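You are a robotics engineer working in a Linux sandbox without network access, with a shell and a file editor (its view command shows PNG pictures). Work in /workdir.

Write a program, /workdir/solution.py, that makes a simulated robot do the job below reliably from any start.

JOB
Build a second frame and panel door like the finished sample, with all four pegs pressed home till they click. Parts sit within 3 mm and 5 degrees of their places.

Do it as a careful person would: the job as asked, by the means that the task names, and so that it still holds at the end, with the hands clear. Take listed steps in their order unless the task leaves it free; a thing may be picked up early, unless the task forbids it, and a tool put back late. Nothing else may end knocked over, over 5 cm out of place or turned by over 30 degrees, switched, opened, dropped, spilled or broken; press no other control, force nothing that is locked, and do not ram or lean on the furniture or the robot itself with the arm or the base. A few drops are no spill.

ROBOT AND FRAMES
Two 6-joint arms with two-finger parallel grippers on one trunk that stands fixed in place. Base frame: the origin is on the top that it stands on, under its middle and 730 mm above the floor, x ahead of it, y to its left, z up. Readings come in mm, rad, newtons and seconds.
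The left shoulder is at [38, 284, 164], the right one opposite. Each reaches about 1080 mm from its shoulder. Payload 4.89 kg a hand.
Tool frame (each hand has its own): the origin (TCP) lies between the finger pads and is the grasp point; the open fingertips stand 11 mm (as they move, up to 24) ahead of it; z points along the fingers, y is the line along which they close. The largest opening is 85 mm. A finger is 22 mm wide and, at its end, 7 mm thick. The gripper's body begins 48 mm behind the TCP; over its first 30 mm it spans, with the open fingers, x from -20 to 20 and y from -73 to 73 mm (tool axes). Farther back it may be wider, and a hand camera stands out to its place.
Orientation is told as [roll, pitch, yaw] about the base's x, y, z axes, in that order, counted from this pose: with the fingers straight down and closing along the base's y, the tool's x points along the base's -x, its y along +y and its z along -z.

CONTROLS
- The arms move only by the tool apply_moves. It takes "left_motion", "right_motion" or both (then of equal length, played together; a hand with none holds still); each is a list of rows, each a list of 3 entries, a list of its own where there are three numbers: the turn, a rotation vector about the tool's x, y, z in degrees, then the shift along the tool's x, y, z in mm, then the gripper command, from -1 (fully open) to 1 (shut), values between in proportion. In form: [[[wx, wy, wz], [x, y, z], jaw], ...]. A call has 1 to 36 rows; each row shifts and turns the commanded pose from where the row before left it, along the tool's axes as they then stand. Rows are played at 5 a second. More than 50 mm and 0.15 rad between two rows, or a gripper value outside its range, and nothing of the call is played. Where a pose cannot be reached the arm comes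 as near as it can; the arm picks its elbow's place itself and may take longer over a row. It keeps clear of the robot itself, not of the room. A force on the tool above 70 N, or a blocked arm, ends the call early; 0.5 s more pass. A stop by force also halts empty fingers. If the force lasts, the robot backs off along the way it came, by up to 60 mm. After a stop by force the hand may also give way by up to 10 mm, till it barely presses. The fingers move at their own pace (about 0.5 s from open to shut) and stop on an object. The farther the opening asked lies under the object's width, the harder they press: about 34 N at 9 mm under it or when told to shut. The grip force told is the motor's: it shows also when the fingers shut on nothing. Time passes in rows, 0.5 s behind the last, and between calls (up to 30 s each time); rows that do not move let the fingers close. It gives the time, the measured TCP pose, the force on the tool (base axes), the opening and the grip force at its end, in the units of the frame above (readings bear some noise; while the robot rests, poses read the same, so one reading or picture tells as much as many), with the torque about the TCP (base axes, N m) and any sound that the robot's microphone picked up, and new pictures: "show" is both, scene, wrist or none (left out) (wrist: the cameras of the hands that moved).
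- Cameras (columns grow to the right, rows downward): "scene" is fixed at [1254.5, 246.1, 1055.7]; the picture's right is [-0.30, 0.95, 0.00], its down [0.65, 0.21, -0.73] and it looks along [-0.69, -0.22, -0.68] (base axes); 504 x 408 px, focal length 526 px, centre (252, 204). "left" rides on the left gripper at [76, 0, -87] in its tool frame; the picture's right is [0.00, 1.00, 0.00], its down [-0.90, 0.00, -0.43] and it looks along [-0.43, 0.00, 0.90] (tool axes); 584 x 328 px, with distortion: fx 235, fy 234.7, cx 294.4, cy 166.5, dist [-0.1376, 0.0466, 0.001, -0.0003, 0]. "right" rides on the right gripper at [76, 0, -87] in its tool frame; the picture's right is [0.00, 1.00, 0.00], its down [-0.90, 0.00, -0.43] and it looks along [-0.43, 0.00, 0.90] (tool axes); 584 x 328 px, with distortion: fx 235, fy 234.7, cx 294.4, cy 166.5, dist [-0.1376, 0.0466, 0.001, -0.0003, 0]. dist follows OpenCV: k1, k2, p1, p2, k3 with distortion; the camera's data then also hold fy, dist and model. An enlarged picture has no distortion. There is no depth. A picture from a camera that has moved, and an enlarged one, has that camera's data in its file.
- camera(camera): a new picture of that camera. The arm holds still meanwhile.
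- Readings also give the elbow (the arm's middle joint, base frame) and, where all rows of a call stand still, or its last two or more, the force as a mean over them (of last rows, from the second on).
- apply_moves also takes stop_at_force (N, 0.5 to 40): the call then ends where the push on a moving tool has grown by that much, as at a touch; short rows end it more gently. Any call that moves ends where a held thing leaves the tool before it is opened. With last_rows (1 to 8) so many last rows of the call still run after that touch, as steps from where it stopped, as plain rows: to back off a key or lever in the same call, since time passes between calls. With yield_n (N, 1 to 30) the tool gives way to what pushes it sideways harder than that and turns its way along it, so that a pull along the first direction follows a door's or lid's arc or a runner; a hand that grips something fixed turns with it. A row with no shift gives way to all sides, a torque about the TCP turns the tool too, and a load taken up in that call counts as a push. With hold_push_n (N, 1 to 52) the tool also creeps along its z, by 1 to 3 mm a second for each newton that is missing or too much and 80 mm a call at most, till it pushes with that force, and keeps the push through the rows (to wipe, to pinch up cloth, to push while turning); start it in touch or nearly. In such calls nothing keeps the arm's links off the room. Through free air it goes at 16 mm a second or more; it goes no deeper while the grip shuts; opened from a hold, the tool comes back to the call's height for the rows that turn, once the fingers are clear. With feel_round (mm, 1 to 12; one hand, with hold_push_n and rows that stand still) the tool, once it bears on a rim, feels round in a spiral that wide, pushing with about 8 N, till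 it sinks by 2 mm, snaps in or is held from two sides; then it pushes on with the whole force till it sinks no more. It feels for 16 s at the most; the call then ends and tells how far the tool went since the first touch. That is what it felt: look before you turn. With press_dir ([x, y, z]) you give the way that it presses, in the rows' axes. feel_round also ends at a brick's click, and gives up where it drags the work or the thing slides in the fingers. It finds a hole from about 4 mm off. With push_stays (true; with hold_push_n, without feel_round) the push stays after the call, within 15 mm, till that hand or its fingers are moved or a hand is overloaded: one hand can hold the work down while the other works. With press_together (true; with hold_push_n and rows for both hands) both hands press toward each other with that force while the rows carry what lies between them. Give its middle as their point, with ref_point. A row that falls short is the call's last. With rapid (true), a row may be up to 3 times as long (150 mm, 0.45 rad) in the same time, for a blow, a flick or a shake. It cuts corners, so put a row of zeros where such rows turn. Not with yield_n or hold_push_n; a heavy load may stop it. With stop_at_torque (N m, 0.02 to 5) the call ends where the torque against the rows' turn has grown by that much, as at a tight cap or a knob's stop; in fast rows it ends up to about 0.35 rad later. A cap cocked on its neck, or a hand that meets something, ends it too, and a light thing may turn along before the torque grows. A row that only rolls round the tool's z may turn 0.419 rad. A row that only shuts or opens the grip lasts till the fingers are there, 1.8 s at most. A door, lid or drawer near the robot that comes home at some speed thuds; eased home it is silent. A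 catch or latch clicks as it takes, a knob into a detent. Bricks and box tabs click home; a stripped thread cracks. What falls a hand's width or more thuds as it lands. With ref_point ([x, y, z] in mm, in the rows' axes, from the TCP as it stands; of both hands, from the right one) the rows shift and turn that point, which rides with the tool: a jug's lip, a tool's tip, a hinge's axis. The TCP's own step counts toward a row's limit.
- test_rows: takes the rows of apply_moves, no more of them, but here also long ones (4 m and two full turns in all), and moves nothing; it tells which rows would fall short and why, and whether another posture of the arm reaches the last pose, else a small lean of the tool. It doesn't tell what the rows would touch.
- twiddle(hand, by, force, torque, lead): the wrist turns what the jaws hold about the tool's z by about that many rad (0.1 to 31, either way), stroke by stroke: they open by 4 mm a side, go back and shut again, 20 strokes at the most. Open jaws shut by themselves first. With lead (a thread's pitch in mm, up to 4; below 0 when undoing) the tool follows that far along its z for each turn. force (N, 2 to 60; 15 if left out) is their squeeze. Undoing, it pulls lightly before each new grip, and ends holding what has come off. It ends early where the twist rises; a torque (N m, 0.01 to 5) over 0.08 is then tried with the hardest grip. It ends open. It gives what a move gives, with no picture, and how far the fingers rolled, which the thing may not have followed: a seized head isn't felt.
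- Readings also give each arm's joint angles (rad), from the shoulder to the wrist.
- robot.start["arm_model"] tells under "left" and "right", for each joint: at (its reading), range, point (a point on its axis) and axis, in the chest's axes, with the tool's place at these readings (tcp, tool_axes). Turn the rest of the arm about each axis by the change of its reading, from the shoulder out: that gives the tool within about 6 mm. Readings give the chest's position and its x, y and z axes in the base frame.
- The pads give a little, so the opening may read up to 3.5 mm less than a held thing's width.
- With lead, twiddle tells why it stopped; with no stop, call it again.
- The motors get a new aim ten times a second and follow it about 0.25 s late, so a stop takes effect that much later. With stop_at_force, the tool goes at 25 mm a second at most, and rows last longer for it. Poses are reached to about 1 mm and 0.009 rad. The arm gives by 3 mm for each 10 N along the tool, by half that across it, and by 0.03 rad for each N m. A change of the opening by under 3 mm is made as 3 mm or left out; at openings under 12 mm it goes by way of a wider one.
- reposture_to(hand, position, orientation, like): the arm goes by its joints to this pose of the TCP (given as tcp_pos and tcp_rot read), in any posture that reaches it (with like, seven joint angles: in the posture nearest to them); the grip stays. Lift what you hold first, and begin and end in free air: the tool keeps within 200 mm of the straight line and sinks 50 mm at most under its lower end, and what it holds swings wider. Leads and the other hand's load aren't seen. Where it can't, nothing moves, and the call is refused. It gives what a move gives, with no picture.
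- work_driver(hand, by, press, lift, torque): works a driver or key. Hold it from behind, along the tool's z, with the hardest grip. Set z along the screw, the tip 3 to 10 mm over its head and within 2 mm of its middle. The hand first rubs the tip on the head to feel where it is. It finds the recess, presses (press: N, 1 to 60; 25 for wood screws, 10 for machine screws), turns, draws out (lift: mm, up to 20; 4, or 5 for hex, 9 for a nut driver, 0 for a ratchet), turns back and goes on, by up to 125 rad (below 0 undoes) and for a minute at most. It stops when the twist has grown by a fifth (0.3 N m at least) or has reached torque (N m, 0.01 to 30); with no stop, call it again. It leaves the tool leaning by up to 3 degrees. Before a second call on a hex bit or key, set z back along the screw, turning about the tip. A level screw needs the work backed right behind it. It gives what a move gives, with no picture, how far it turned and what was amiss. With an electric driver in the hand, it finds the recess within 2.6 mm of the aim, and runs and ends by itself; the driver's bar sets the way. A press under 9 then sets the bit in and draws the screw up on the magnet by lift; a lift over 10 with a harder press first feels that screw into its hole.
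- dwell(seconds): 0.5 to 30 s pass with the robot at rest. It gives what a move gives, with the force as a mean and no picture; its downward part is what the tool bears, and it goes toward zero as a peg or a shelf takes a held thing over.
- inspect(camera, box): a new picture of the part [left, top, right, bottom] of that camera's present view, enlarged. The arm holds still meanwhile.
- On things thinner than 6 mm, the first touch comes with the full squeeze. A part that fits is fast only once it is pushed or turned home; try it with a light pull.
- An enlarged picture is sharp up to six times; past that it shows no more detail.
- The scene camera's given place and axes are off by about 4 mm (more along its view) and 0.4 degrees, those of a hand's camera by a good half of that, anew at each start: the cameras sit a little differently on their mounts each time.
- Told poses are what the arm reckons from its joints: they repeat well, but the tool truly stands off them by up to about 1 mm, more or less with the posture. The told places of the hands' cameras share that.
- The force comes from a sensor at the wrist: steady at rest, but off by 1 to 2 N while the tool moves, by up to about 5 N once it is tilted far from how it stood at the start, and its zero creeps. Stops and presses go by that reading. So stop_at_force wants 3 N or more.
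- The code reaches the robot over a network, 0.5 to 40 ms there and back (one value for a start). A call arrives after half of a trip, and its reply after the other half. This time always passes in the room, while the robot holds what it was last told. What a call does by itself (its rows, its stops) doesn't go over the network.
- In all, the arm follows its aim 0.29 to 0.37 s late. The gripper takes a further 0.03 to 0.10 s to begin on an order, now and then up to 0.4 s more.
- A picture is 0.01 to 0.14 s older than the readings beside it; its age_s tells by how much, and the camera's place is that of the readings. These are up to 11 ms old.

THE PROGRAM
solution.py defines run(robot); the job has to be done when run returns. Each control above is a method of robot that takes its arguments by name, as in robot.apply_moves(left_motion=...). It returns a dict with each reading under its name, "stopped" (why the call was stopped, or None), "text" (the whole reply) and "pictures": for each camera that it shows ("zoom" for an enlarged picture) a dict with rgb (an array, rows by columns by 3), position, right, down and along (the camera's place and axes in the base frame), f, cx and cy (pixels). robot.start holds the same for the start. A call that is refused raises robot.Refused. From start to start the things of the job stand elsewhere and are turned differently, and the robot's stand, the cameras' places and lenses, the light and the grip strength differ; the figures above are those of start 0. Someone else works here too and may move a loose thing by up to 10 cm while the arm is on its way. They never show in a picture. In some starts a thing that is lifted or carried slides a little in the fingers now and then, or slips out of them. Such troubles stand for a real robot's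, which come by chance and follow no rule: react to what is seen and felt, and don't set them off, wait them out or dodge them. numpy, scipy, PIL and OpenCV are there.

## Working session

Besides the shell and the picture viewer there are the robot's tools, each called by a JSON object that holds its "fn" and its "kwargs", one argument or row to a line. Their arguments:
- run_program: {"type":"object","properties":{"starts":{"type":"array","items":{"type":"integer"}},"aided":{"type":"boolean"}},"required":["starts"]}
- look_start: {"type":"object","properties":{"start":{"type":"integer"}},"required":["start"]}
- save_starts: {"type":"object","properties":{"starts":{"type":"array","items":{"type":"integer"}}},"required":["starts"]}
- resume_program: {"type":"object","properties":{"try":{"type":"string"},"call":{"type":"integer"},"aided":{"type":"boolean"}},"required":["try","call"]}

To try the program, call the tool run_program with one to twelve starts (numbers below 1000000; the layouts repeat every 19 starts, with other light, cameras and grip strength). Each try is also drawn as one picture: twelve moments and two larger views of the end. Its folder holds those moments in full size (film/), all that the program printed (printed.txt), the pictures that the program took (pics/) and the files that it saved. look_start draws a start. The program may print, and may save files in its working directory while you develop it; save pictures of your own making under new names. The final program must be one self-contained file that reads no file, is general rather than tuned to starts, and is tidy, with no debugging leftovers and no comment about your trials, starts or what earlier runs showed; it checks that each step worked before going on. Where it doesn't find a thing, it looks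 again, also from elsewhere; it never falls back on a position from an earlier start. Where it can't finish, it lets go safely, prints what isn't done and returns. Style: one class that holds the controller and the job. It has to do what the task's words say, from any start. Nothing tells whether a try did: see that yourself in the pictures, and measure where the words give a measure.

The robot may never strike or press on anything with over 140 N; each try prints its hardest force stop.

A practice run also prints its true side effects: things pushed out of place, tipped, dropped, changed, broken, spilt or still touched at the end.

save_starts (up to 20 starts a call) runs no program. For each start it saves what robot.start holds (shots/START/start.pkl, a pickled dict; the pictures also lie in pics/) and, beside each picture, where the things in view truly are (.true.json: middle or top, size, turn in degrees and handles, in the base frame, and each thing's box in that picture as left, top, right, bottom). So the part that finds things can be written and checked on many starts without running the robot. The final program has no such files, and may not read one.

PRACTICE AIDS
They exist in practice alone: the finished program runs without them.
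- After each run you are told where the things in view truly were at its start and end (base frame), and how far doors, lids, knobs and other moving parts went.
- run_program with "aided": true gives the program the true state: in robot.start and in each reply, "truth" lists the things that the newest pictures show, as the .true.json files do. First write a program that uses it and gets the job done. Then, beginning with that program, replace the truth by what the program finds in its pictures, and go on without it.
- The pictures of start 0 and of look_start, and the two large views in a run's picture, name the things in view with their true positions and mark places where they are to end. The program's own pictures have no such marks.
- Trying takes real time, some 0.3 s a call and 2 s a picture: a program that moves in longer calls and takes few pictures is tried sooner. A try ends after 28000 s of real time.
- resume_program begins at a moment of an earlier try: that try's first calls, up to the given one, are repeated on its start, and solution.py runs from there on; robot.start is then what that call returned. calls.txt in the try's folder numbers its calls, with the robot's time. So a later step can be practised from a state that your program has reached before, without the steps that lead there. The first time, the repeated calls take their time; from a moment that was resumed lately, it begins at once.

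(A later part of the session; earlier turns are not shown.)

```bash
cd /workdir && ls && wc -l src/*.py && cat dev/mk.sh && cat dev/hooks.py
```

```text
__pycache__
dev
pics
runs
shots
solution.py
src
start0
   104 src/00_head.py
   135 src/10_geom.py
   445 src/20_vision.py
   263 src/30_arm.py
   266 src/40_scene.py
   342 src/50_handle.py
   439 src/60_job.py
  1994 total
#!/bin/bash
# dev/mk.sh [state.pkl] : builds solution.py with the dev hooks
cd /workdir
cat src/*.py dev/hooks.py > solution.py
if [ -n "$1" ]; then python3 - "$1" >> solution.py <<'P'
import sys,base64,re
f=sys.argv[1]; print('STATE=(%d,%r)'%(int(re.findall(r'state(\d+)',f)[0]),base64.b64encode(open(f,'rb').read())))
P
sed -i 's/^        self.hand = "left"$/        if not hasattr(self,"resumed"): self.hand = "left"; self.use("right")/; /^        self.use("right")$/d; s/lost, setbacks = True, 0/lost, setbacks = not hasattr(self,"resumed"), 0/' solution.py
fi
python3 -m py_compile solution.py


# ---------------------------------------------------------------- DEV HOOKS
import pickle as _pk, time as _time, traceback as _tb, io as _io, base64 as _b64, os as _os
_D=SimpleNamespace(n=0,calls=0,depth=0,t0=_time.time(),log=None,truth={},b=None)
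def _log(*a):
    if _D.log is None: _D.log=open('log.txt','w')
    print('%4d %5.0f'%(_D.calls,_time.time()-_D.t0),'  '*_D.depth,*a,file=_D.log,flush=True)
def _f(x):
    if isinstance(x,SimpleNamespace):
        if hasattr(x,'kind'):
            tl=math.degrees(math.acos(max(-1,min(1,x.rot[2,2]))))
            return '<%s %.1f %.1f %.1f y%.1f%s s%.2f>'%(x.kind,*x.pos,DoorBuilder.heading(x),' t%.1f'%(-math.degrees(math.asin(x.rot[2,0])) if x.kind=='peg' else tl) if tl>.3 else '',x.support)
        if hasattr(x,'grasp'): return '<plan %s g%s w%s wide%s rel%s c%.1f>'%(x.hand,_f(x.grasp.pos),x.grasp.width,x.wide,x.release,x.cost)
        if hasattr(x,'told_eye'): return '<v%d f%.0f>'%(getattr(x,'n',-1),x.f)
        return '<ns>'
    if isinstance(x,np.ndarray):
        if x.shape==(3,3): return 'R(%.1f,%.1f)'%(math.degrees(math.atan2(-x[0,1],x[1,1])),math.degrees(math.atan2(x[2,0],-x[2,2])))
        return '['+' '.join('%.1f'%v for v in x)+']' if x.ndim==1 and len(x)<7 else 'A%s'%(x.shape,)
    if isinstance(x,float): return '%.2f'%x
    if isinstance(x,(list,tuple)): return '('+' '.join(_f(v) for v in x[:5])+')'
    if callable(x): return 'fn'
    return str(x)
def _wrap(name,pre=True,post=None):
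    fn=getattr(DoorBuilder,name)
    def w(self,*a,**k):
        if pre: _log(name,*map(_f,a),*['%s=%s'%(q,_f(v)) for q,v in k.items()])
        _D.depth+=1
        try: r=fn(self,*a,**k)
        except RuntimeError as e:
            if not getattr(e,'seen',0): e.seen=1; _log('!!',e)
            raise
        finally: _D.depth-=1
        if post: post(self,r,*a,**k)
        return r
    setattr(DoorBuilder,name,w)
def _state(self,name):
    d={k:v for k,v in self.__dict__.items() if k not in('robot','edge_tables','reply')}
    _pk.dump(d,open(name,'wb'))
def _snap(self,r,*a,**k):
    _D.n+=1; r.n=_D.n
    _pk.dump(dict(pic=_D.pic,hand=self.hand,pose=self.pose(self.hand),opening=self.opening(),things=self.things,mount=self.mount,balance=self.balance,truth=_D.pt),open('v%03d.pkl'%_D.n,'wb'))
    _log('snap',_D.n,self.hand,'eye',_f(r.eye),'f%.0f'%r.f)
def _feel(self,r,*a,**k):
    h=self.hand; _log('feel',_f(a[0]),int(a[1]),'ok' if r else 'STOP',_f(self.pose(h)[0]-a[0]),'F',_f(np.array(self.reply[h+'_wrist_force'])))
def _truth(p):
    nm={'stile':'stile','wide rail':'wide','narrow rail':'narrow','panel':'raised','peg':'dark peg'}.get(p.kind,'?')
    c=[t for t in _D.pt or [] if nm in t['name']]
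    if not c: return ''
    t=min(c,key=lambda t:np.linalg.norm(t['centre']-p.pos)); return 'd%s y%d'%(_f(p.pos-t['centre']),t['yaw'])+(' t%d'%t['tilt'] if t['tilt'] not in(0,86) else '')
for _n in 'calibrate search_pegs relocate take bring_over carry put_aside make_room clear_pegs slide shove fit_part stand_peg shift_peg insert_peg press_peg let_go park inspect_door'.split(): _wrap(_n)
_wrap('snap',False,_snap); _wrap('feel',False,_feel)
_wrap('survey',True,lambda s,r:[_log(' ',_f(t),_truth(t)) for t in s.things])
_wrap('calibrate',False,lambda s,r,*a:_log('mount',s.hand,np.round(s.mount[s.hand][:3],2),np.round(np.degrees(s.mount[s.hand][3:]),3)))
_wrap('approach',False,lambda s,r,*a:_log('approach',_f(r),*map(_f,s.aim[s.hand])))
_wrap('confirm',False,lambda s,r,p:_log('confirm',r,_f(p),_truth(p)))
_wrap('examine_peg',True,lambda s,r,p,*a:_log('examined',_f(p),_truth(p)))
_wrap('relocate',False,lambda s,r,p:_log('relocated',_f(p),_truth(p)))
_wrap('find_groove',True,lambda s,r,p:_log('groove',p.sided,_f(p),_truth(p)))
_wrap('groove_contrast',False,lambda s,r,*a:_log('contrast',_f(r)))
_wrap('check_load',False,lambda s,r,p:_log('load slid',_f(float(r)),*([_f(p.grasp.pos),_f(p.grasp.rot)] if r>3 else [])))
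_wrap('set_jaw',False,lambda s,r,w:_log('jaw',_f(float(w)),s.opening(),'F',s.reply[s.hand+'_wrist_force']))
_wrap('trim',False,lambda s,r,p,R:_log('trim err',_f(s.pose(s.hand)[0]-p),_f(s.angle_between(s.pose(s.hand)[1],R))))
_wrap('inspect_door',False,lambda s,r:_log('door',*['%s:%s'%(k[:6],_f(np.array(s.misfit(p,k))) if k!='first stile' else _f(p)+_truth(p)) for k,p in s.door.items()]))
_wrap('misfit',False,lambda s,r,p,k:_tb.extract_stack()[-3].name=='fit_part' and _log('misfit',k,_f(np.array(r))))
_wrap('unobstructed',False,lambda s,r,p:r or _log('obstructed',_D.text[:300]))
_wrap('travel',False,lambda s,r,h,p,R,**k:r or _log('no travel',h,_f(p),_f(R)))
_wrap('tenon_offsets',False,lambda s,r:_log('tenons',_f(r)))
_wrap('choose',False,lambda s,r,*a:_log('choose',_f(r)))
_ns=DoorBuilder.next_step
def _next(self):
    _state(self,'state%04d.pkl'%_D.calls); _log('=== STEP, state saved')
    return _ns(self)
DoorBuilder.next_step=_next
class _Spy:
    def __init__(s,r): s.r=r; s.start=r.start; s.Refused=r.Refused
    def __getattr__(s,name):
        def call(**k):
            r=getattr(s.r,name)(**k); _D.calls+=1; _D.text=r['text']
            if name=='inspect': _D.pic=r['pictures']['zoom']; _D.pt=r.get('truth')
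            if name=='apply_moves':
                ex=[l[:(60 if l.startswith('stopped in') else 200)] for l in r['text'].split('\n') if l.strip() and not ('changed by as much' in l) and not l.startswith(('left_','right_','chest','t:','left j','right j','stops so far'))]
                if ex or 'hold_push_n' in k: _log('  robot:',ex,*([k['hold_push_n'],r[_D.b.hand+'_tcp_pos'][2]] if 'hold_push_n' in k else []))
            return r
        return call
def run(robot):
    spy=_Spy(robot); _D.pt=None
    try:
        if 'arm_model' in robot.start and 'STATE' not in globals():
            b=_D.b=DoorBuilder(spy)
        else:
            b=_D.b=DoorBuilder.__new__(DoorBuilder); b.__dict__.update(_pk.loads(_b64.b64decode(STATE[1])))
            b.clicks=0; b.__dict__.setdefault('standing',None); b.__dict__.setdefault('misses',[]); [(t.__dict__.setdefault('hole',None),t.__dict__.setdefault('tried',set())) for t in b.things]; b.robot=spy; b.edge_tables={}; b.reply=robot.dwell(seconds=.5); _D.calls=STATE[0]+1; b.resumed=True
        _main(b)
    except Exception:
        _log(_tb.format_exc()); print(_tb.format_exc()[-900:])
    print('real %.0f s, calls %d, pics %d'%(_time.time()-_D.t0,_D.calls,_D.n))
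def _main(b): b.build()
```

```bash
cd /workdir && cat src/00_head.py src/10_geom.py
```

```text
"""Builds a frame and panel door from loose parts, against the fence of the parts board.

One stile goes to the fence, three rails and two panels slide into it, the other stile closes the
frame, and four pegs are stood in the holes and pressed till they click. Things are found by
matching their edges in the pictures of the hand cameras.

Lengths are in mm, angles in degrees and forces in N, in the robot's base frame.
A part's own frame has x along its length, y across it (a single groove faces +y) and z up.
A peg's x runs from its head to its tip. A step that goes wrong raises RuntimeError.
"""
import functools
import itertools
import math
from types import SimpleNamespace

import cv2
import numpy as np
from scipy.optimize import linprog
from scipy.spatial.transform import Rotation

HANDS = ("left", "right")
SIDE = {"left": 1, "right": -1}
UP = np.array([0.0, 0.0, 1.0])
FINGERS_DOWN = np.diag([-1.0, 1.0, -1.0])

BOARD_TOP = 11.0
PART_MID = 22.0
PART_TOP = 33.0
CLEAR_HEIGHT = 95.0     # a TCP this high passes over everything on the board, also with a load
ELBOW_LIMIT = -120.0    # the elbows stay ahead of this x, off the window behind the robot
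WRIST_LIMIT = 90.0      # the wrists stay ahead of this x, off the robot's trunk
TABLE = (np.array([350.0, 0.0]), (290, 760))    # middle and reach of the area that is searched
CALIBRATION_POSES = [(-130, 0, 200), (-45, 0, 200), (45, 0, 200), (130, 0, 200), (90, 25, 260), (0, 0, 130)]
NUDGES = [(0, y, yaw) for y in (-3, 0, 3) for yaw in (-2, 0, 2)] + [(-3, 0, 0), (3, 0, 0)]     # x, y and turn
MOST_STEPS = 60
MOST_SETBACKS = 8       # in a row

# Each kind is a union of boxes about its middle (the jaws take the first), with holes (x, y, z of
# the rim), its colour, and the height of its middle when it lies on the board.
KINDS = {
    "stile": dict(boxes=[(272, 45, 22)], holes=[(-113.5, 8.5, 11), (113.5, 8.5, 11)], tint="pine", mid=PART_MID),
    "wide rail": dict(boxes=[(138, 45, 22), (194, 27, 6)], holes=[(-83, 0, 3), (83, 0, 3)], tint="pine", mid=PART_MID),
    "narrow rail": dict(boxes=[(138, 40, 22), (194, 22, 6)], holes=[], tint="pine", mid=PART_MID),
    "panel": dict(boxes=[(117, 50, 22), (152, 85, 6)], holes=[], tint="red", mid=PART_MID),
    "peg": dict(boxes=[(33, 10, 10)], holes=[], tint="dark", mid=15.4),
    "sample": dict(boxes=[(272, 228, 22)], holes=[], tint="pine", mid=PART_MID),
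    "block": dict(boxes=[(150, 36, 18)], holes=[(x, 0, 9) for x in (-54, -18, 18, 54)], tint="white", mid=20.0),
    "fence": dict(boxes=[(262, 15, 5)], holes=[], tint="white", mid=13.5),
    "board": dict(boxes=[(350, 1060, 11)], holes=[], tint="blue", mid=5.5),
}
PARTS_LIST = {"stile": 2, "wide rail": 2, "narrow rail": 1, "panel": 2}
WOODEN = tuple(PARTS_LIST)
OVER_TENONS = 4.4       # fingertips this far over a part's middle plane pass over tenons and tongues
SHALLOW_GRIP = 5.8      # with the fingertips this far over it, the fingers' backs pass over other parts
GRIP_DEPTH = {"stile": -3.5, "wide rail": -6.0, "narrow rail": -6.0, "panel": OVER_TENONS}
HOLE_RADIUS = 4.3
PEG_PROFILE = [(-16.5, 4.0), (-14.8, 5.0), (-4.5, 5.0), (-4.49, 4.0), (13.3, 4.0), (16.5, 2.4)]  # x, radius
PEG_SLOPE = 3.0         # of a peg that lies on its head and its tip
PEG_PITCHES = (0, -20, 20, -35, 35, -48, 48)     # of the fingers, when they pick a peg up
FENCE_OFFSET = -48.0    # of the fence from the board's middle, along the board's y
DOOR_SPANS = ((-190, 190), (-60, 290))      # the door and the room round it, from the fence's middle
WORK_SPANS = ((-165, 165), (-20, 385))      # where parts are laid down and slid in

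# The door in the first stile's frame: kind, x, y, the headings that fit, how far out a part is laid
# down, and how far out it still is when the jaws let go and the fingertips push it on.
SLOTS = {
    "near rail": ("wide rail", -113.5, 91.5, (-90,), 37.0, 0.0),
    "far rail": ("wide rail", 113.5, 91.5, (90,), 37.0, 0.0),
    "middle rail": ("narrow rail", 0.0, 91.5, (90, -90), 37.0, 0.0),
    "near panel": ("panel", -55.5, 91.5, (90, -90), 181.0, 42.0),
    "far panel": ("panel", 55.5, 91.5, (90, -90), 181.0, 42.0),
    "second stile": ("stile", 0.0, 183.0, (180,), 42.0, 15.0),
}
RAILS = ("near rail", "middle rail", "far rail")
PEG_HOLES = list(itertools.product(("first stile", "second stile"), (0, 1)))
HOLE_SEARCH = [(0.7, 0), (2.4, 0), (-1, 0), (1.5, 1.4), (1.5, -1.4), (-0.2, 1.4), (-0.2, -1.4), (4, 0), (-2.7, 0)]


class DoorBuilder:
    """Drives the two arms, one at a time, through the job."""

    def __init__(self, robot):
        self.robot = robot
        self.reply = robot.start
        self.mount = {hand: np.zeros(6) for hand in HANDS}      # shift and turn of each camera on its hand
        self.balance = {hand: np.zeros(3, np.float32) for hand in HANDS}
        self.aim = {hand: self.pose(hand) for hand in HANDS}
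        self.jaw = {hand: 85.0 for hand in HANDS}
        self.lens = {hand: self.lens_of(hand, robot.start["pictures"][hand]) for hand in HANDS}
        self.base = {hand: np.add(robot.start["chest position"], robot.start["arm_model"][hand]["point"][0])
                     for hand in HANDS}
        self.edge_tables = {}
        self.parked = set()
        self.hand = "right"         # the one at work
        self.load = None            # what it holds
        self.fall = None            # where a load was last lost
        self.misses = []            # the hand poses at which a grasp has failed
        self.clicks = 0
        self.things = []
        self.board = self.fence = None
        self.door = {}              # the parts that are in place, by slot
        self.pegged = set()         # the holes whose pegs have clicked
        self.standing = None        # a peg that stands in a hole and has not clicked

    # ------------------------------------------------------------------ geometry

    @staticmethod
    def turned(yaw, pitch=0.0):
        """The rotation by pitch about y, then by yaw about z."""
        cy, sy = math.cos(math.radians(yaw)), math.sin(math.radians(yaw))
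        cp, sp = math.cos(math.radians(pitch)), math.sin(math.radians(pitch))
        return np.array([[cy * cp, -sy, cy * sp], [sy * cp, cy, sy * sp], [-sp, 0.0, cp]])

    @staticmethod
    def unit(vectors):
        return vectors / np.maximum(np.linalg.norm(vectors, axis=-1, keepdims=True), 1e-9)

    @staticmethod
    def angle_between(first, second):
        """The angle of the turn from one rotation to another."""
        return math.degrees(math.acos(min(1.0, max(-1.0, (np.sum(first * second) - 1) / 2))))

    def alike(self, first, second, apart):
        """Whether two poses are at most this far apart and hardly turned against each other."""
        return np.linalg.norm(first[0] - second[0]) < apart and self.angle_between(first[1], second[1]) < 9

    @staticmethod
    def heading(part):
        return math.degrees(math.atan2(part.rot[1, 0], part.rot[0, 0]))

    @staticmethod
    def slope(part):
        """By how much a part's x points downward."""
        return -math.degrees(math.asin(min(1.0, max(-1.0, part.rot[2, 0]))))

    @staticmethod
    def peg_height(slope):
        """How high a peg's middle is over the surface that it rests on at this slope."""
        stations, radii = np.array(PEG_PROFILE).T
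        return np.max(stations * math.sin(math.radians(slope)) + radii * math.cos(math.radians(slope)))

    @staticmethod
    def new_part(kind, pos, rot):
        return SimpleNamespace(kind=kind, pos=np.array(pos, float), rot=rot.copy(), support=0.0,
                               fitted=False, sided=kind != "wide rail", hole=None, tried=set())

    def part_at(self, kind, xy, yaw):
        """A part of this kind lying flat on the board."""
        return self.new_part(kind, [xy[0], xy[1], KINDS[kind]["mid"]], self.turned(yaw))

    def beside(self, datum, kind, x, y, yaw):
        """A flat part whose place and heading are given in the frame of another."""
        return self.part_at(kind, datum.pos + datum.rot @ [x, y, 0], self.heading(datum) + yaw)

    def copy(self, part):
        return self.new_part(part.kind, part.pos, part.rot)

    @staticmethod
    def is_flat(part):
        return part.rot[2, 2] > 0.9998 and abs(part.pos[2] - KINDS[part.kind]["mid"]) < 2

    @staticmethod
    def is_raised(part):
        return part.kind in WOODEN and part.pos[2] > PART_MID + 4

    @staticmethod
    def boxes(parts):
        """(middle, axes, half sizes) of every box of these parts."""
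        return [(p.pos, p.rot, np.array(size) / 2) for p in parts for size in KINDS[p.kind]["boxes"]]

    @staticmethod
    def corners(box):
        middle, rot, half = box
        return middle + (np.array(list(itertools.product((-1, 1), repeat=3))) * half) @ rot.T

    def extent(self, parts):
        return np.vstack([self.corners(box) for box in self.boxes(parts)])

    @staticmethod
    def footprint(part):
        """Points that cover a part's middle plane."""
        grids = [np.stack(np.meshgrid(np.linspace(-length / 2, length / 2, length // 8 + 2),
                                      np.linspace(-width / 2, width / 2, width // 8 + 2), 0.0), -1).reshape(-1, 3)
                 for length, width, _ in KINDS[part.kind]["boxes"]]
        return part.pos + np.vstack(grids) @ part.rot.T

    @staticmethod
    def distance(points, boxes):
        """How far each point is from the nearest box; below zero inside one."""
        nearest = np.full(points.shape[:-1], 1e3)
        for middle, rot, half in boxes:
            beyond = np.abs((points - middle) @ rot) - half
            gap = np.linalg.norm(np.maximum(beyond, 0), axis=-1) + np.minimum(beyond.max(-1), 0)
            nearest = np.minimum(nearest, gap)
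        return nearest

    def resting(self, part, others):
        """A flat part as it would come to rest at its place, on the table and on these things."""
        points = self.footprint(part)
        floor = np.zeros(len(points))
        for middle, rot, half in self.boxes(others):
            local = (points - middle) @ rot
            top = points[:, 2] + (half[2] - local[:, 2]) / max(rot[2, 2], 0.5)
            floor = np.maximum(floor, top * np.all(np.abs(local[:, :2]) < half[:2], axis=1))
        floor += np.where(self.distance(points, self.boxes([part])[:1]) < 0.01, 11, 3)
        plane = (points - part.pos) @ part.rot + UP
        rise_x, rise_y, height = linprog(UP, -plane, -floor, bounds=(None, None)).x
        tilt = Rotation.from_rotvec(np.arctan([rise_y, -rise_x, 0])).as_matrix()
        return self.new_part(part.kind, [*part.pos[:2], height], part.rot @ tilt)

    @staticmethod
    def hidden(points, eye, boxes):
        """Which points a box hides from the eye."""
        covered = np.zeros(len(points), bool)
        for middle, rot, half in boxes:
            start = (eye - middle) @ rot
            ray = (points - eye) @ rot
            ray[np.abs(ray) < 1e-9] = 1e-9
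            a, b = (-half - start) / ray, (half - start) / ray
            enter, leave = np.minimum(a, b).max(1), np.maximum(a, b).min(1)
            covered |= (enter < leave) & (enter < 1) & (leave > 0)
        return covered

    @staticmethod
    def fingertip(opening):
        """How far the fingertips stand ahead of the TCP at this opening."""
        return math.sqrt(57.15 ** 2 - (opening / 2 - 5.2) ** 2) - 33.0

    @classmethod
    def gripper_boxes(cls, pos, rot, opening):
        """For a hand at this pose: both pads, both their backs, then the links and the body."""
        tip, inner = cls.fingertip(opening), opening / 2
        half_hand = [((-11, inner, tip - 38), (11, inner + 7, tip)),
                     ((-7.5, inner + 7, tip - 38), (7.5, inner + 13.3, tip - 6)),
                     ((-14, inner, tip - 46), (14, inner + 16, tip - 36)),
                     ((-19, max(inner - 6, min(inner, 8)), -60), (19, inner + 36, tip - 42)),
                     ((-20, 0, -78), (20, 62 + inner / 4, -50))]
        return [(pos + rot @ (np.add(low, high) / 2 * [1, side, 1]), rot, np.subtract(high, low) / 2)
                for low, high in half_hand for side in (-1, 1)]
```

```bash
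cd /workdir && cat src/20_vision.py
```

```text
    # ------------------------------------------------------------------ pictures

    def make_view(self, hand, picture, pos, rot, opening):
        """Wraps an enlarged picture: colour balanced on the blue board, with the gripper masked."""
        rgb = cv2.GaussianBlur(picture["rgb"].astype(np.float32), (0, 0), 0.8)
        log = np.log(rgb + 6)
        blue = log[..., 2] - log[..., 0] > 0.2
        if blue.mean() > 0.2 and picture["f"] < 400:
            r, g, b = np.median(log[blue][::7], axis=0)
            self.balance[hand] = np.array([g - r - 0.24, 0.0, g - b + 0.22], np.float32)
        told = np.array([picture["right"], picture["down"], picture["along"]], float)
        view = SimpleNamespace(hand=hand, rgb=rgb, log=log + self.balance[hand], f=picture["f"],
                               centre=np.array([picture["cx"], picture["cy"]]) - 0.5,
                               told_eye=np.array(picture["position"], float),
                               told_axes=Rotation.from_matrix(told).as_matrix(),
                               clear=np.ones(rgb.shape[:2], np.uint8))
        self.remount(view)
        margin = 1.0 if self.mount[hand].any() else 3.0
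        for middle, axes, half in self.gripper_boxes(pos, rot, opening):
            self.fill(view.clear, view, self.corners((middle, axes, half + margin)), 0)
        view.dark = self.dark_mask(view)
        return view

    def remount(self, view):
        """Applies the measured error of the camera's mount to the place that the robot told."""
        shift, turn = np.split(self.mount[view.hand], 2)
        view.eye = view.told_eye + shift @ view.told_axes
        view.axes = Rotation.from_rotvec(turn).as_matrix().T @ view.told_axes

    @staticmethod
    def project(view, points):
        local = (points - view.eye) @ view.axes.T
        return view.f * local[..., :2] / np.maximum(local[..., 2:], 1.0) + view.centre

    def rays(self, view, pixels):
        flat = (pixels - view.centre) / view.f
        return self.unit(np.concatenate([flat, np.ones_like(flat[..., :1])], -1) @ view.axes)

    def on_plane(self, view, pixels, height):
        ray = self.rays(view, np.asarray(pixels, float))
        return view.eye + ray * (height - view.eye[2]) / np.minimum(ray[..., 2:], -0.01)

    @staticmethod
    def sample(image, pixels):
        pixels = pixels.astype(np.float32)
        if pixels.ndim == 2:
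            return cv2.remap(image, pixels[None], None, cv2.INTER_LINEAR)[0]
        return cv2.remap(image, pixels, None, cv2.INTER_LINEAR)

    def fill(self, image, view, points, value):
        """Paints the convex outline of these points."""
        outline = np.clip(self.project(view, points), -8000, 8000)
        cv2.fillConvexPoly(image, cv2.convexHull(np.round(outline).astype(np.int32)), value)

    def visible(self, view, points, others):
        """Which points lie in the picture, behind neither the gripper nor one of these things."""
        pixels = self.project(view, points)
        inside = np.all((pixels > 4) & (pixels < np.array(view.clear.shape[::-1]) - 5), axis=1)
        return inside & (self.sample(view.clear, pixels) > 0) & ~self.hidden(points, view.eye, self.boxes(others))

    @staticmethod
    def tinted(log, tint):
        """Where log colours have this tint, and a level that is higher inside such a thing than round it."""
        red, warm = log[..., 0] - log[..., 1], log[..., 0] - log[..., 2]
        if tint == "red":
            return red > 0.31, 1.5 * red
        if tint == "white":
            return (warm > -0.15) & (warm < 0.29), log[..., 2]
        if tint == "blue":
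            return warm < -0.2, -warm
        return (warm > 0.14) & (red < 0.33), log[..., 0]

    # ------------------------------------------------------------------ matching edges

    def edge_table(self, kind):
        """Points along the edges of a kind, with their direction and the two faces that meet there."""
        if kind not in self.edge_tables:
            rows, axes = [], np.eye(3)
            for size in KINDS[kind]["boxes"]:
                for i, j, k in ((0, 1, 2), (1, 0, 2)):
                    count = int(min(size[i] / 2.5, 30 + size[i] / 12))
                    for a, b in itertools.product((-1, 1), repeat=2):
                        base = (a * axes[j] + b * axes[k]) * size / 2
                        for t in np.linspace(3 - size[i] / 2, size[i] / 2 - 3, count):
                            rows.append((base + t * axes[i], axes[i], a * axes[j], b * axes[k], size))
            for hole in KINDS[kind]["holes"]:
                for angle in range(15, 360, 30):
                    ring = self.turned(angle)
                    rows.append((hole + HOLE_RADIUS * ring[:, 0], ring[:, 1], UP, UP, (99, 99, 99)))
            self.edge_tables[kind] = [np.array(column, float) for column in zip(*rows)]
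        return self.edge_tables[kind]

    def box_outline(self, kind, eye, focal):
        """The edges that a part shows to an eye in its own frame, but for those that nearly coincide."""
        points, along, first, second, size = self.edge_table(kind)
        sight = eye - points
        scale = focal / np.sum(sight ** 2, 1)
        narrowest = np.minimum(np.sum(first * sight, 1) * np.sum(np.abs(second) * size, 1),
                               np.sum(second * sight, 1) * np.sum(np.abs(first) * size, 1)) * scale
        outward = first + second
        own = [(np.zeros(3), np.eye(3), np.array(box) / 2) for box in KINDS[kind]["boxes"]]
        keep = ((narrowest <= 0) | (narrowest > 4)) & ~self.hidden(points + 0.05 * outward, eye, own)
        return points[keep], along[keep], outward[keep] * [1, 1, 0.2]

    def peg_outline(self, eye):
        """A peg's outline, seen from an eye in its own frame."""
        axis, slant = np.array([1.0, 0.0, 0.0]), self.unit(eye)[0]
        side = self.unit(np.cross(axis, eye))
        front = np.cross(side, axis)
        stations, radii = np.array(PEG_PROFILE).T
        rows = []
        for x in np.r_[np.linspace(-14, -5.5, 8), np.linspace(-1.5, 12.5, 11), 14.2, 15.4]:
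            for way in (side, -side):
                rows.append((x * axis + np.interp(x, stations, radii) * way, axis - 0.5 * way * (x > 13.3), way))
        for end in (-1, 1):
            x, radius = PEG_PROFILE[np.argmax(end * stations * math.sqrt(1 - slant ** 2) + radii * abs(slant))]
            for angle in np.linspace(-0.8, 0.8, 8):
                spoke = math.copysign(math.cos(angle), -end * slant) * front + math.sin(angle) * side
                rows.append((x * axis + radius * spoke, np.cross(axis, spoke), end * axis))
        points, along, outward = (np.array(column) for column in zip(*rows))
        return points, self.unit(along), 0.3 * outward

    def edge_hits(self, part, view, others, reach):
        """Looks across each visible edge for the step in colour nearest to it, up to reach mm away.

        Gives the model's points, the normals of the planes of sight through the steps, each point's
        distance from its plane, how clear each step is, and whether its edge runs lengthwise.
        """
        eye = (view.eye - part.pos) @ part.rot
        edges = self.peg_outline(eye) if part.kind == "peg" else self.box_outline(part.kind, eye, view.f)
        points, along, outward = (column @ part.rot.T for column in edges)
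        points = points + part.pos
        near = [p for p in others if p is not part and p.kind != "board" and np.linalg.norm(p.pos - part.pos) < 600]
        seam = self.distance(points + outward * [2.5, 2.5, 1] - UP, self.boxes(near)) < 0
        keep = self.visible(view, points + outward, near) & ~seam
        if keep.sum() < 4:
            return np.zeros((0, 3)), np.zeros((0, 3)), np.zeros(0), np.zeros(0), np.zeros(0, bool)
        points, along = points[keep], along[keep]
        pixels = self.project(view, points)
        tangent = self.unit(self.project(view, points + along) - pixels)
        across = tangent[:, ::-1] * [1, -1]
        width = max(reach * view.f / np.median((points - view.eye) @ view.axes[2]), 2.0)
        steps = np.arange(-math.ceil(width) - 2, math.ceil(width) + 3)
        line = pixels[:, None] + steps[None, :, None] * across[:, None]
        profile = sum(self.sample(view.rgb, line + t * tangent[:, None]) for t in (-1.5, 0, 1.5)) / 3
        level = profile.mean(axis=(1, 2))[:, None] + 25
        slope = np.linalg.norm(profile[:, 2:] - profile[:, :-2], axis=2) / level
        before, here, after = slope[:, :-2], slope[:, 1:-1], slope[:, 2:]
        merit = np.sqrt(here) * ((here >= before) & (here > after)) * np.exp(-0.7 * (steps[2:-2] / width) ** 2)
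        merit *= self.sample(view.clear, line[:, 2:-2]) > 0
        pick = np.arange(len(points)), merit.argmax(1)
        bend = np.minimum(before[pick] - 2 * here[pick] + after[pick], -1e-6)
        offset = steps[2:-2][pick[1]] + np.clip(0.5 * (before[pick] - after[pick]) / bend, -0.5, 0.5)
        normals = self.unit(np.cross(self.rays(view, pixels + offset[:, None] * across), along))
        clear = np.clip((here[pick] - 0.03) / 0.07, 0, 1) * (merit[pick] > 0)
        return points, normals, np.sum(normals * (points - view.eye), 1), clear, np.abs(along @ part.rot[:, 0]) > 0.99

    def fit(self, parts, views, others=(), reaches=(5, 3, 2, 1.2, 1.2), free=False, hand=None):
        """Moves the parts (and, if a hand is named, its camera's mount) till their edges match the views.

        Parts keep their height and tilt unless they are free. Each one's support becomes the share of
        its visible edges that match, with more weight on the worse of the lengthwise and crosswise ones.
        """
        scene = list(parts) + list(others)
        moved = np.zeros((len(parts), 6))
        size = 6 * len(parts) + 6
        first_mount = self.mount[hand] if hand else None
        for reach in reaches:
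            system, pull = np.zeros((size, size)), np.zeros(size)
            for n, part in enumerate(parts):
                own = np.r_[6 * n:6 * n + 6, size - 6:size]
                agree, shown = np.zeros(2), np.zeros(2)
                for view in views:
                    points, normals, gaps, clear, lengthwise = self.edge_hits(part, view, scene, reach)
                    weight = clear / (1 + (gaps / (0.35 * reach)) ** 2) ** 2
                    slopes = np.hstack([normals, np.cross(points - part.pos, normals), -normals @ view.axes.T,
                                        -np.cross(points - view.eye, normals) @ view.axes.T])
                    system[np.ix_(own, own)] += slopes.T @ (slopes * weight[:, None])
                    pull[own] -= slopes.T @ (gaps * weight)
                    grain = np.linalg.norm(part.pos - view.eye) / view.f
                    agree += np.bincount(lengthwise, clear * (np.abs(gaps) < max(0.6, 1.3 * grain)), 2)
                    shown += np.bincount(lengthwise, minlength=2)
                overall = agree.sum() / max(shown.sum(), 20)
                part.support = (overall + np.min((agree + 4 * overall) / (shown + 4))) / 2
                turning = 0.05 * max(KINDS[part.kind]["boxes"][-1]) ** 2
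                stiff = np.array([0.2, 0.2, 0.3, 100, 100, turning] if free else [0.3, 0.3, 1e6, 1e10, 1e10, turning])
                system[own[:6], own[:6]] += stiff
                pull[own[:6]] -= stiff * moved[n] * (0.1 if free else 1)
            loose = np.array([0.3] * 3 + [1e5] * 3) if hand else np.full(6, 1e14)
            system[-6:, -6:] += np.diag(loose)
            if hand:
                pull[-6:] -= loose * (self.mount[hand] - first_mount)
            step = np.linalg.solve(system, pull).reshape(-1, 6)
            moved += step[:-1]
            for part, change in zip(parts, step):
                part.pos = part.pos + change[:3]
                part.rot = Rotation.from_rotvec(change[3:]).as_matrix() @ part.rot
            if hand:
                self.mount[hand] = self.mount[hand] + step[-1]
                for view in views:
                    self.remount(view)
        return parts[0]

    def best_fit(self, part, views, others, reaches):
        """A fitted copy of a part. A neighbouring edge can hold a fit back, so a poor one is tried from all round."""
        best = self.fit([self.copy(part)], views, others, reaches)
        for x, y, yaw in NUDGES if 0.15 < best.support < 0.8 and part.kind in WOODEN else ():
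            nudged = self.new_part(part.kind, part.pos + part.rot @ [x, y, 0], self.turned(yaw) @ part.rot)
            if self.fit([nudged], views, others, (2.5, 2, 1.5, 1, reaches[-1])).support > best.support + 0.02:
                best = nudged
            if best.support > 0.9:
                break
        return best

    # ------------------------------------------------------------------ finding parts

    def outline_maps(self, views, tint, height, middle, reach, cell):
        """Seen from above at this height: the inward flow over a tint's edges, and where the tint lies."""
        xs, ys = (np.arange(-(r // cell), r // cell + 1) * cell + m for m, r in zip(middle, reach))
        grid = np.stack(np.broadcast_arrays(xs[None], ys[:, None], height), -1)
        total = np.zeros((3,) + grid.shape[:2], np.float32)
        count = np.zeros(grid.shape[:2], np.float32)
        for view in views:
            pixels = self.project(view, grid)
            seen = cv2.erode(self.sample(view.clear, pixels), np.ones((5, 5), np.uint8)).astype(np.float32)
            inside, level = self.tinted(self.sample(view.log, pixels), tint)
            slope = np.array(np.gradient(cv2.GaussianBlur(level, (0, 0), 0.9)))
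            slope /= np.maximum(np.hypot(*slope), 0.07)
            total += seen * np.concatenate([slope, inside[None]])
            count += seen
        total /= np.maximum(count, 1)
        flow = -(np.gradient(total[0], axis=0) + np.gradient(total[1], axis=1))
        return cv2.GaussianBlur(flow, (0, 0), 0.7), total[2]

    def candidates(self, views, kind, middle, reach, most, lift=0.0):
        """The best places for a flat part of this kind, this far over the board, by its outline and colour."""
        cell, spec = 5.0 if kind == "board" else 2.0, KINDS[kind]
        shapes = spec["boxes"][-1:] if kind == "panel" else spec["boxes"]
        top = spec["mid"] + shapes[0][2] / 2 + lift
        flow, inside = self.outline_maps(views, spec["tint"], top, middle, reach, cell)
        sizes = [(round(length / cell), round(width / cell)) for length, width, _ in shapes]
        perimeter = 2 * (sizes[-1][0] + sizes[0][1])
        centre = (np.array(flow.shape[::-1]) - 1) / 2
        found = []
        for yaw in np.arange(-90, 90, 0.5 if kind == "board" else 2.0):
            warp = cv2.getRotationMatrix2D(centre, yaw, 1.0)
            span = np.abs(warp[:, :2]) @ centre
            warp[:, 2] += span - centre
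            canvas = tuple(int(2 * s) + 1 for s in span)
            turned = cv2.warpAffine(flow, warp, canvas)
            score = sum(cv2.boxFilter(turned, -1, size, normalize=False) for size in sizes)
            if len(sizes) == 2:
                score -= cv2.boxFilter(turned, -1, (sizes[0][0], sizes[1][1]), normalize=False)
            filled = cv2.boxFilter(cv2.warpAffine(inside, warp, canvas), -1, sizes[0])
            score *= np.minimum(filled / {"sample": 0.6, "board": 0.4}.get(kind, 0.9), 1) ** 2 / perimeter
            for _ in range(most):
                _, best, _, spot = cv2.minMaxLoc(score)
                xy = middle + ((np.array(spot) - 0.5 * (1 - np.array(sizes[0]) % 2) - span) @ warp[:, :2]) * cell
                found.append((best, xy, yaw))
                cv2.circle(score, spot, 12, 0.0, -1)
        kept = []
        for best, xy, yaw in sorted(found, key=lambda entry: -entry[0]):
            if best > 0.2 and len(kept) < most and all(np.linalg.norm(xy - p.pos[:2]) > 24 for p in kept):
                kept.append(self.part_at(kind, xy, yaw))
        return kept

    def settle(self, guess, views, others):
        """The pose of a part near this guess: flat if that explains the views, else tilted."""
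        turns = (0, 180) if guess.kind == "stile" else (0,)
        flats = [self.fit([self.part_at(guess.kind, guess.pos, self.heading(guess) + turn)], views, others)
                 for turn in turns]
        best = max(flats, key=lambda part: part.support)
        if best.support < 0.75:
            best = max((self.best_fit(flat, views, others, (1.2,)) for flat in flats), key=lambda part: part.support)
        if best.support < 0.75 and guess.kind in WOODEN:
            tilts = []
            for flat, lean in itertools.product(flats, ((0, 0), (18, 0), (-18, 0), (0, 7), (0, -7))):
                part = self.copy(flat)
                part.rot = flat.rot @ Rotation.from_euler("xy", lean, degrees=True).as_matrix()
                tilts.append(self.fit([part], views, others, (7, 6, 5, 4, 3, 2, 1.5, 1.2, 1.2), free=True))
            leaning = max(tilts, key=lambda part: part.support)
            if leaning.support > best.support + 0.1 and leaning.pos[2] > 8:
                return leaning
        return best

    def overlaps(self, part, others):
        """Whether a good share of this part lies where one of the others is."""
        return np.mean(self.distance(self.footprint(part), self.boxes(others)) < 0) > 0.3

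    def find(self, views, kinds, wanted, middle, reach, known):
        """The best supported parts of these look-alike kinds that do not lie where a known thing is."""
        found = []
        ranked = itertools.zip_longest(*(self.candidates(views, kind, middle, reach, wanted + 6) for kind in kinds))
        for guess in filter(None, itertools.chain(*ranked)):
            if not self.overlaps(guess, list(known) + [part for part in found if part.support > 0.65]):
                fits = [self.settle(self.part_at(kind, guess.pos, self.heading(guess)), views, known) for kind in kinds]
                found.append(max(fits, key=lambda part: part.support))
                if sum(part.support > 0.65 for part in found) >= wanted:
                    break
        kept = []
        for part in sorted(found, key=lambda part: -part.support):
            if part.support > 0.45 and len(kept) < wanted and not self.overlaps(part, list(known) + kept):
                kept.append(part)
        return kept

    def find_fallen(self, views, kind, middle, reach, known):
        """The well supported poses of a part of this kind that lies on known things."""
        guesses = [guess for view, lift in itertools.product(views, (5, 20))
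                   for guess in self.candidates([view], kind, middle, reach, 6, lift)]
        found = []
        for guess, turn in itertools.product(guesses, (0, 180) if kind == "stile" else (0,)):
            part = self.resting(self.part_at(kind, guess.pos, self.heading(guess) + turn), known)
            if not self.is_flat(part):
                found.append(self.fit([part], views, known, (8, 7, 6, 5, 4, 3, 2, 1.5, 1.2, 1.2), free=True))
        return [part for part in found if part.support > 0.45 and not self.overlaps(part, known)]

    def find_fence(self, views, board, others):
        """The white strip that crosses the board near its middle."""
        def whiteness(fence):
            grid = np.array(list(itertools.product(np.linspace(-128, 128, 20), np.linspace(-6.5, 6.5, 7), [2.7])))
            top, total, count = fence.pos + grid @ fence.rot.T, 0.0, 100
            for view in views:
                white, level = self.tinted(self.sample(view.log, self.project(view, top)), "white")
                total += np.sum(white * np.exp(level) * self.visible(view, top, others))
                count += self.visible(view, top, []).sum()
            return total / count

        guess = max((self.beside(board, "fence", 0, y, 0) for y in range(-170, 170, 3)), key=whiteness)
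        fits = [self.fit([self.beside(guess, "fence", 0, y, 0)], views, others) for y in (0, -4, 4)]
        return max(fits, key=lambda fence: fence.support * whiteness(fence))

    def groove_contrast(self, rail, view, side, others):
        """How sharply a groove's lips show on one side of a rail; None if that side is hidden."""
        along, heights = np.meshgrid(np.linspace(-55, 55, 45), np.arange(-7, 7.1, 0.5))
        local = np.stack([along, np.full_like(along, side * 22.7), heights], -1)
        points = rail.pos + local @ rail.rot.T
        seen = self.visible(view, points.reshape(-1, 3), others).reshape(along.shape)[heights[:, 0] > -5].all(axis=0)
        if seen.sum() < 10:
            return None
        profile = np.median(self.sample(view.log, self.project(view, points))[:, seen].mean(axis=2), axis=1)
        step, middles = np.abs(profile[3:] - profile[:-3]), heights[3:, 0] - 0.75
        return step[np.abs(middles - 3.5) < 2].max() + step[np.abs(middles + 3.5) < 1.5].max()

    # ------------------------------------------------------------------ finding pegs

    @staticmethod
    def brush(view, radius):
        """A round kernel of about this radius on the board."""
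        size = 2 * round(radius * view.f / (view.eye[2] - BOARD_TOP)) + 1
        return cv2.getStructuringElement(cv2.MORPH_ELLIPSE, (size, size))

    def dark_mask(self, view):
        """Where a picture has the dark, reddish brown of the pegs; shadows are bluer or yellower."""
        log = cv2.GaussianBlur(view.log, (0, 0), max(0.3, 0.5 * view.f / (view.eye[2] - BOARD_TOP)))
        red, green, blue = np.moveaxis(log, -1, 0)
        dark = blue < np.percentile(blue[view.clear > 0], 70) - 0.35
        brown = dark & (red - 2 * green + blue > 0.025) & (red - green > -0.02) & (red - green < 0.33)
        return cv2.morphologyEx(brown.astype(np.uint8), cv2.MORPH_CLOSE, self.brush(view, 1.5)) & view.clear

    def dark_spots(self, view, others):
        """The dark patches of about a peg's size that no known thing explains, the likeliest first."""
        mask = view.dark.copy()
        for part in others:
            if part.kind in ("sample", "peg"):
                middle, rot, half = self.boxes([part])[0]
                self.fill(mask, view, self.corners((middle, rot, half + [1, 1, 15 if part.kind == "sample" else 1])), 0)
            for hole in KINDS[part.kind]["holes"]:
                self.fill(mask, view, self.corners((part.pos + part.rot @ hole, part.rot, np.array([5.0, 5.0, 0]))), 0)
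        scale = view.f / (view.eye[2] - BOARD_TOP)
        brush = self.brush(view, 2.2)
        count, labels = cv2.connectedComponents(cv2.morphologyEx(mask, cv2.MORPH_OPEN, brush))
        spots = []
        for label in range(1, count):
            patch = (labels == label).astype(np.uint8)
            points = self.on_plane(view, np.argwhere(patch)[:, ::-1], KINDS["peg"]["mid"])
            area = len(points) / scale ** 2
            if 50 < area < 1200:
                spreads, ways = np.linalg.eigh(np.cov(points[:, :2].T))
                rim = cv2.dilate(patch, brush) > cv2.dilate(patch, None)
                contrast = np.median(view.log[rim, 2]) - np.median(view.log[patch > 0, 2])
                behind = self.hidden(points, view.eye, self.boxes(p for p in others if p.kind in WOODEN)).mean()
                merit = contrast * min(area / 200, 1) * min(11 ** 2 / spreads[1], 1) * (1 - 0.6 * behind)
                spots.append(SimpleNamespace(pos=points.mean(axis=0), eye=view.eye, merit=merit,
                                             yaw=math.degrees(math.atan2(ways[1, 1], ways[0, 1]))))
        return sorted(spots, key=lambda spot: -spot.merit)

    def peg_cover(self, peg, views, others):
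        """The share of a peg's visible body that the pictures show dark."""
        rings = [(x, r * math.cos(a), r * math.sin(a)) for x in np.linspace(-15, 14, 14)
                 for r, a in ((0, 0), (2.5, 0), (2.5, 1.6), (2.5, 3.1), (2.5, 4.7))]
        points = peg.pos + np.array(rings) @ peg.rot.T
        dark = [self.sample(view.dark, self.project(view, points))[self.visible(view, points, others)]
                for view in views]
        return np.concatenate(dark).sum() / max(sum(map(len, dark)), 15 * len(views))

    def stored_pegs(self, views, others):
        """The pegs that stand in the holes of the block, as far as slanting views show them."""
        found = []
        blocks = [thing for thing in others if thing.kind == "block"]
        for block, hole in itertools.product(blocks, KINDS["block"]["holes"]):
            peg = self.new_part("peg", block.pos + block.rot @ hole + 2.4 * UP, self.turned(0, 90))
            showing = [view for view in views if self.visible(view, peg.pos[None] + 16 * UP, others)[0]
                       and self.unit(view.eye - peg.pos)[2] < 0.975]
            if showing and self.peg_cover(peg, showing, others) > 0.75:
                found.append(self.fit([peg], showing, others, (2, 1.5, 1)))
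        return [peg for peg in found if peg.support > 0.6]

    def settle_peg(self, spot, views, others):
        """The pose of the peg that makes this dark patch: lying, leaning or standing. None if there is none."""
        ray = self.unit(spot.pos - spot.eye)
        best = None
        ends = (0, 180)
        stages = [itertools.product((15.4, 4.4), ends, [3], [0]),
                  itertools.product((11.0, 19.0), ends, (-25, 25), [0]),
                  itertools.product((28.0, 40.0), [0], (90, -90), [0]),
                  itertools.product((29.4, 37.4), ends, [3], [0]),
                  itertools.product([15.4], (-25, 0, 25, 155, 180, 205), [3], (-13, 13))]
        for stage in stages:
            for height, turn, slope, shift in stage:
                rot = self.turned(spot.yaw + turn, slope)
                shown = height + (7 if abs(slope) == 90 else 0)
                pos = spot.pos + ray * (shown - spot.pos[2]) / ray[2] + (height - shown) * UP + shift * rot[:, 0]
                peg = self.fit([self.new_part("peg", pos, rot)], views, others, (5, 4, 3, 2, 1.5, 1, 0.8), free=True)
                peg.rot = self.turned(self.heading(peg), self.slope(peg))
                peg.support *= self.peg_cover(peg, views, others) ** 2 * (peg.pos[2] > 1)
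                if best is None or peg.support > best.support:
                    best = peg
            if best.support > 0.8:
                break
        return self.rested(best, views, others) if best.support > 0.45 else None

    def rested(self, peg, views, others):
        """Sets a measured peg down on the board or the table, where that is what it lies on."""
        outside = np.max(np.abs((peg.pos - self.board.pos) @ self.board.rot)[:2] - [175, 530])
        floors = [0.0] * int(outside > -17) + [BOARD_TOP] * int(outside < 17)
        for slope in (PEG_SLOPE, self.slope(peg)):
            height = min((floor + self.peg_height(slope) for floor in floors), key=lambda z: abs(z - peg.pos[2]))
            if abs(height - peg.pos[2]) < 7 and abs(slope - self.slope(peg)) < 16:
                lying = self.new_part("peg", [*peg.pos[:2], height], self.turned(self.heading(peg), slope))
                self.fit([lying], views, others, (3, 2, 1.5, 1))
                if abs(slope - self.slope(peg)) < 5 or lying.support > peg.support - 0.12:
                    peg.pos, peg.rot = lying.pos, lying.rot
                    break
        return peg
```

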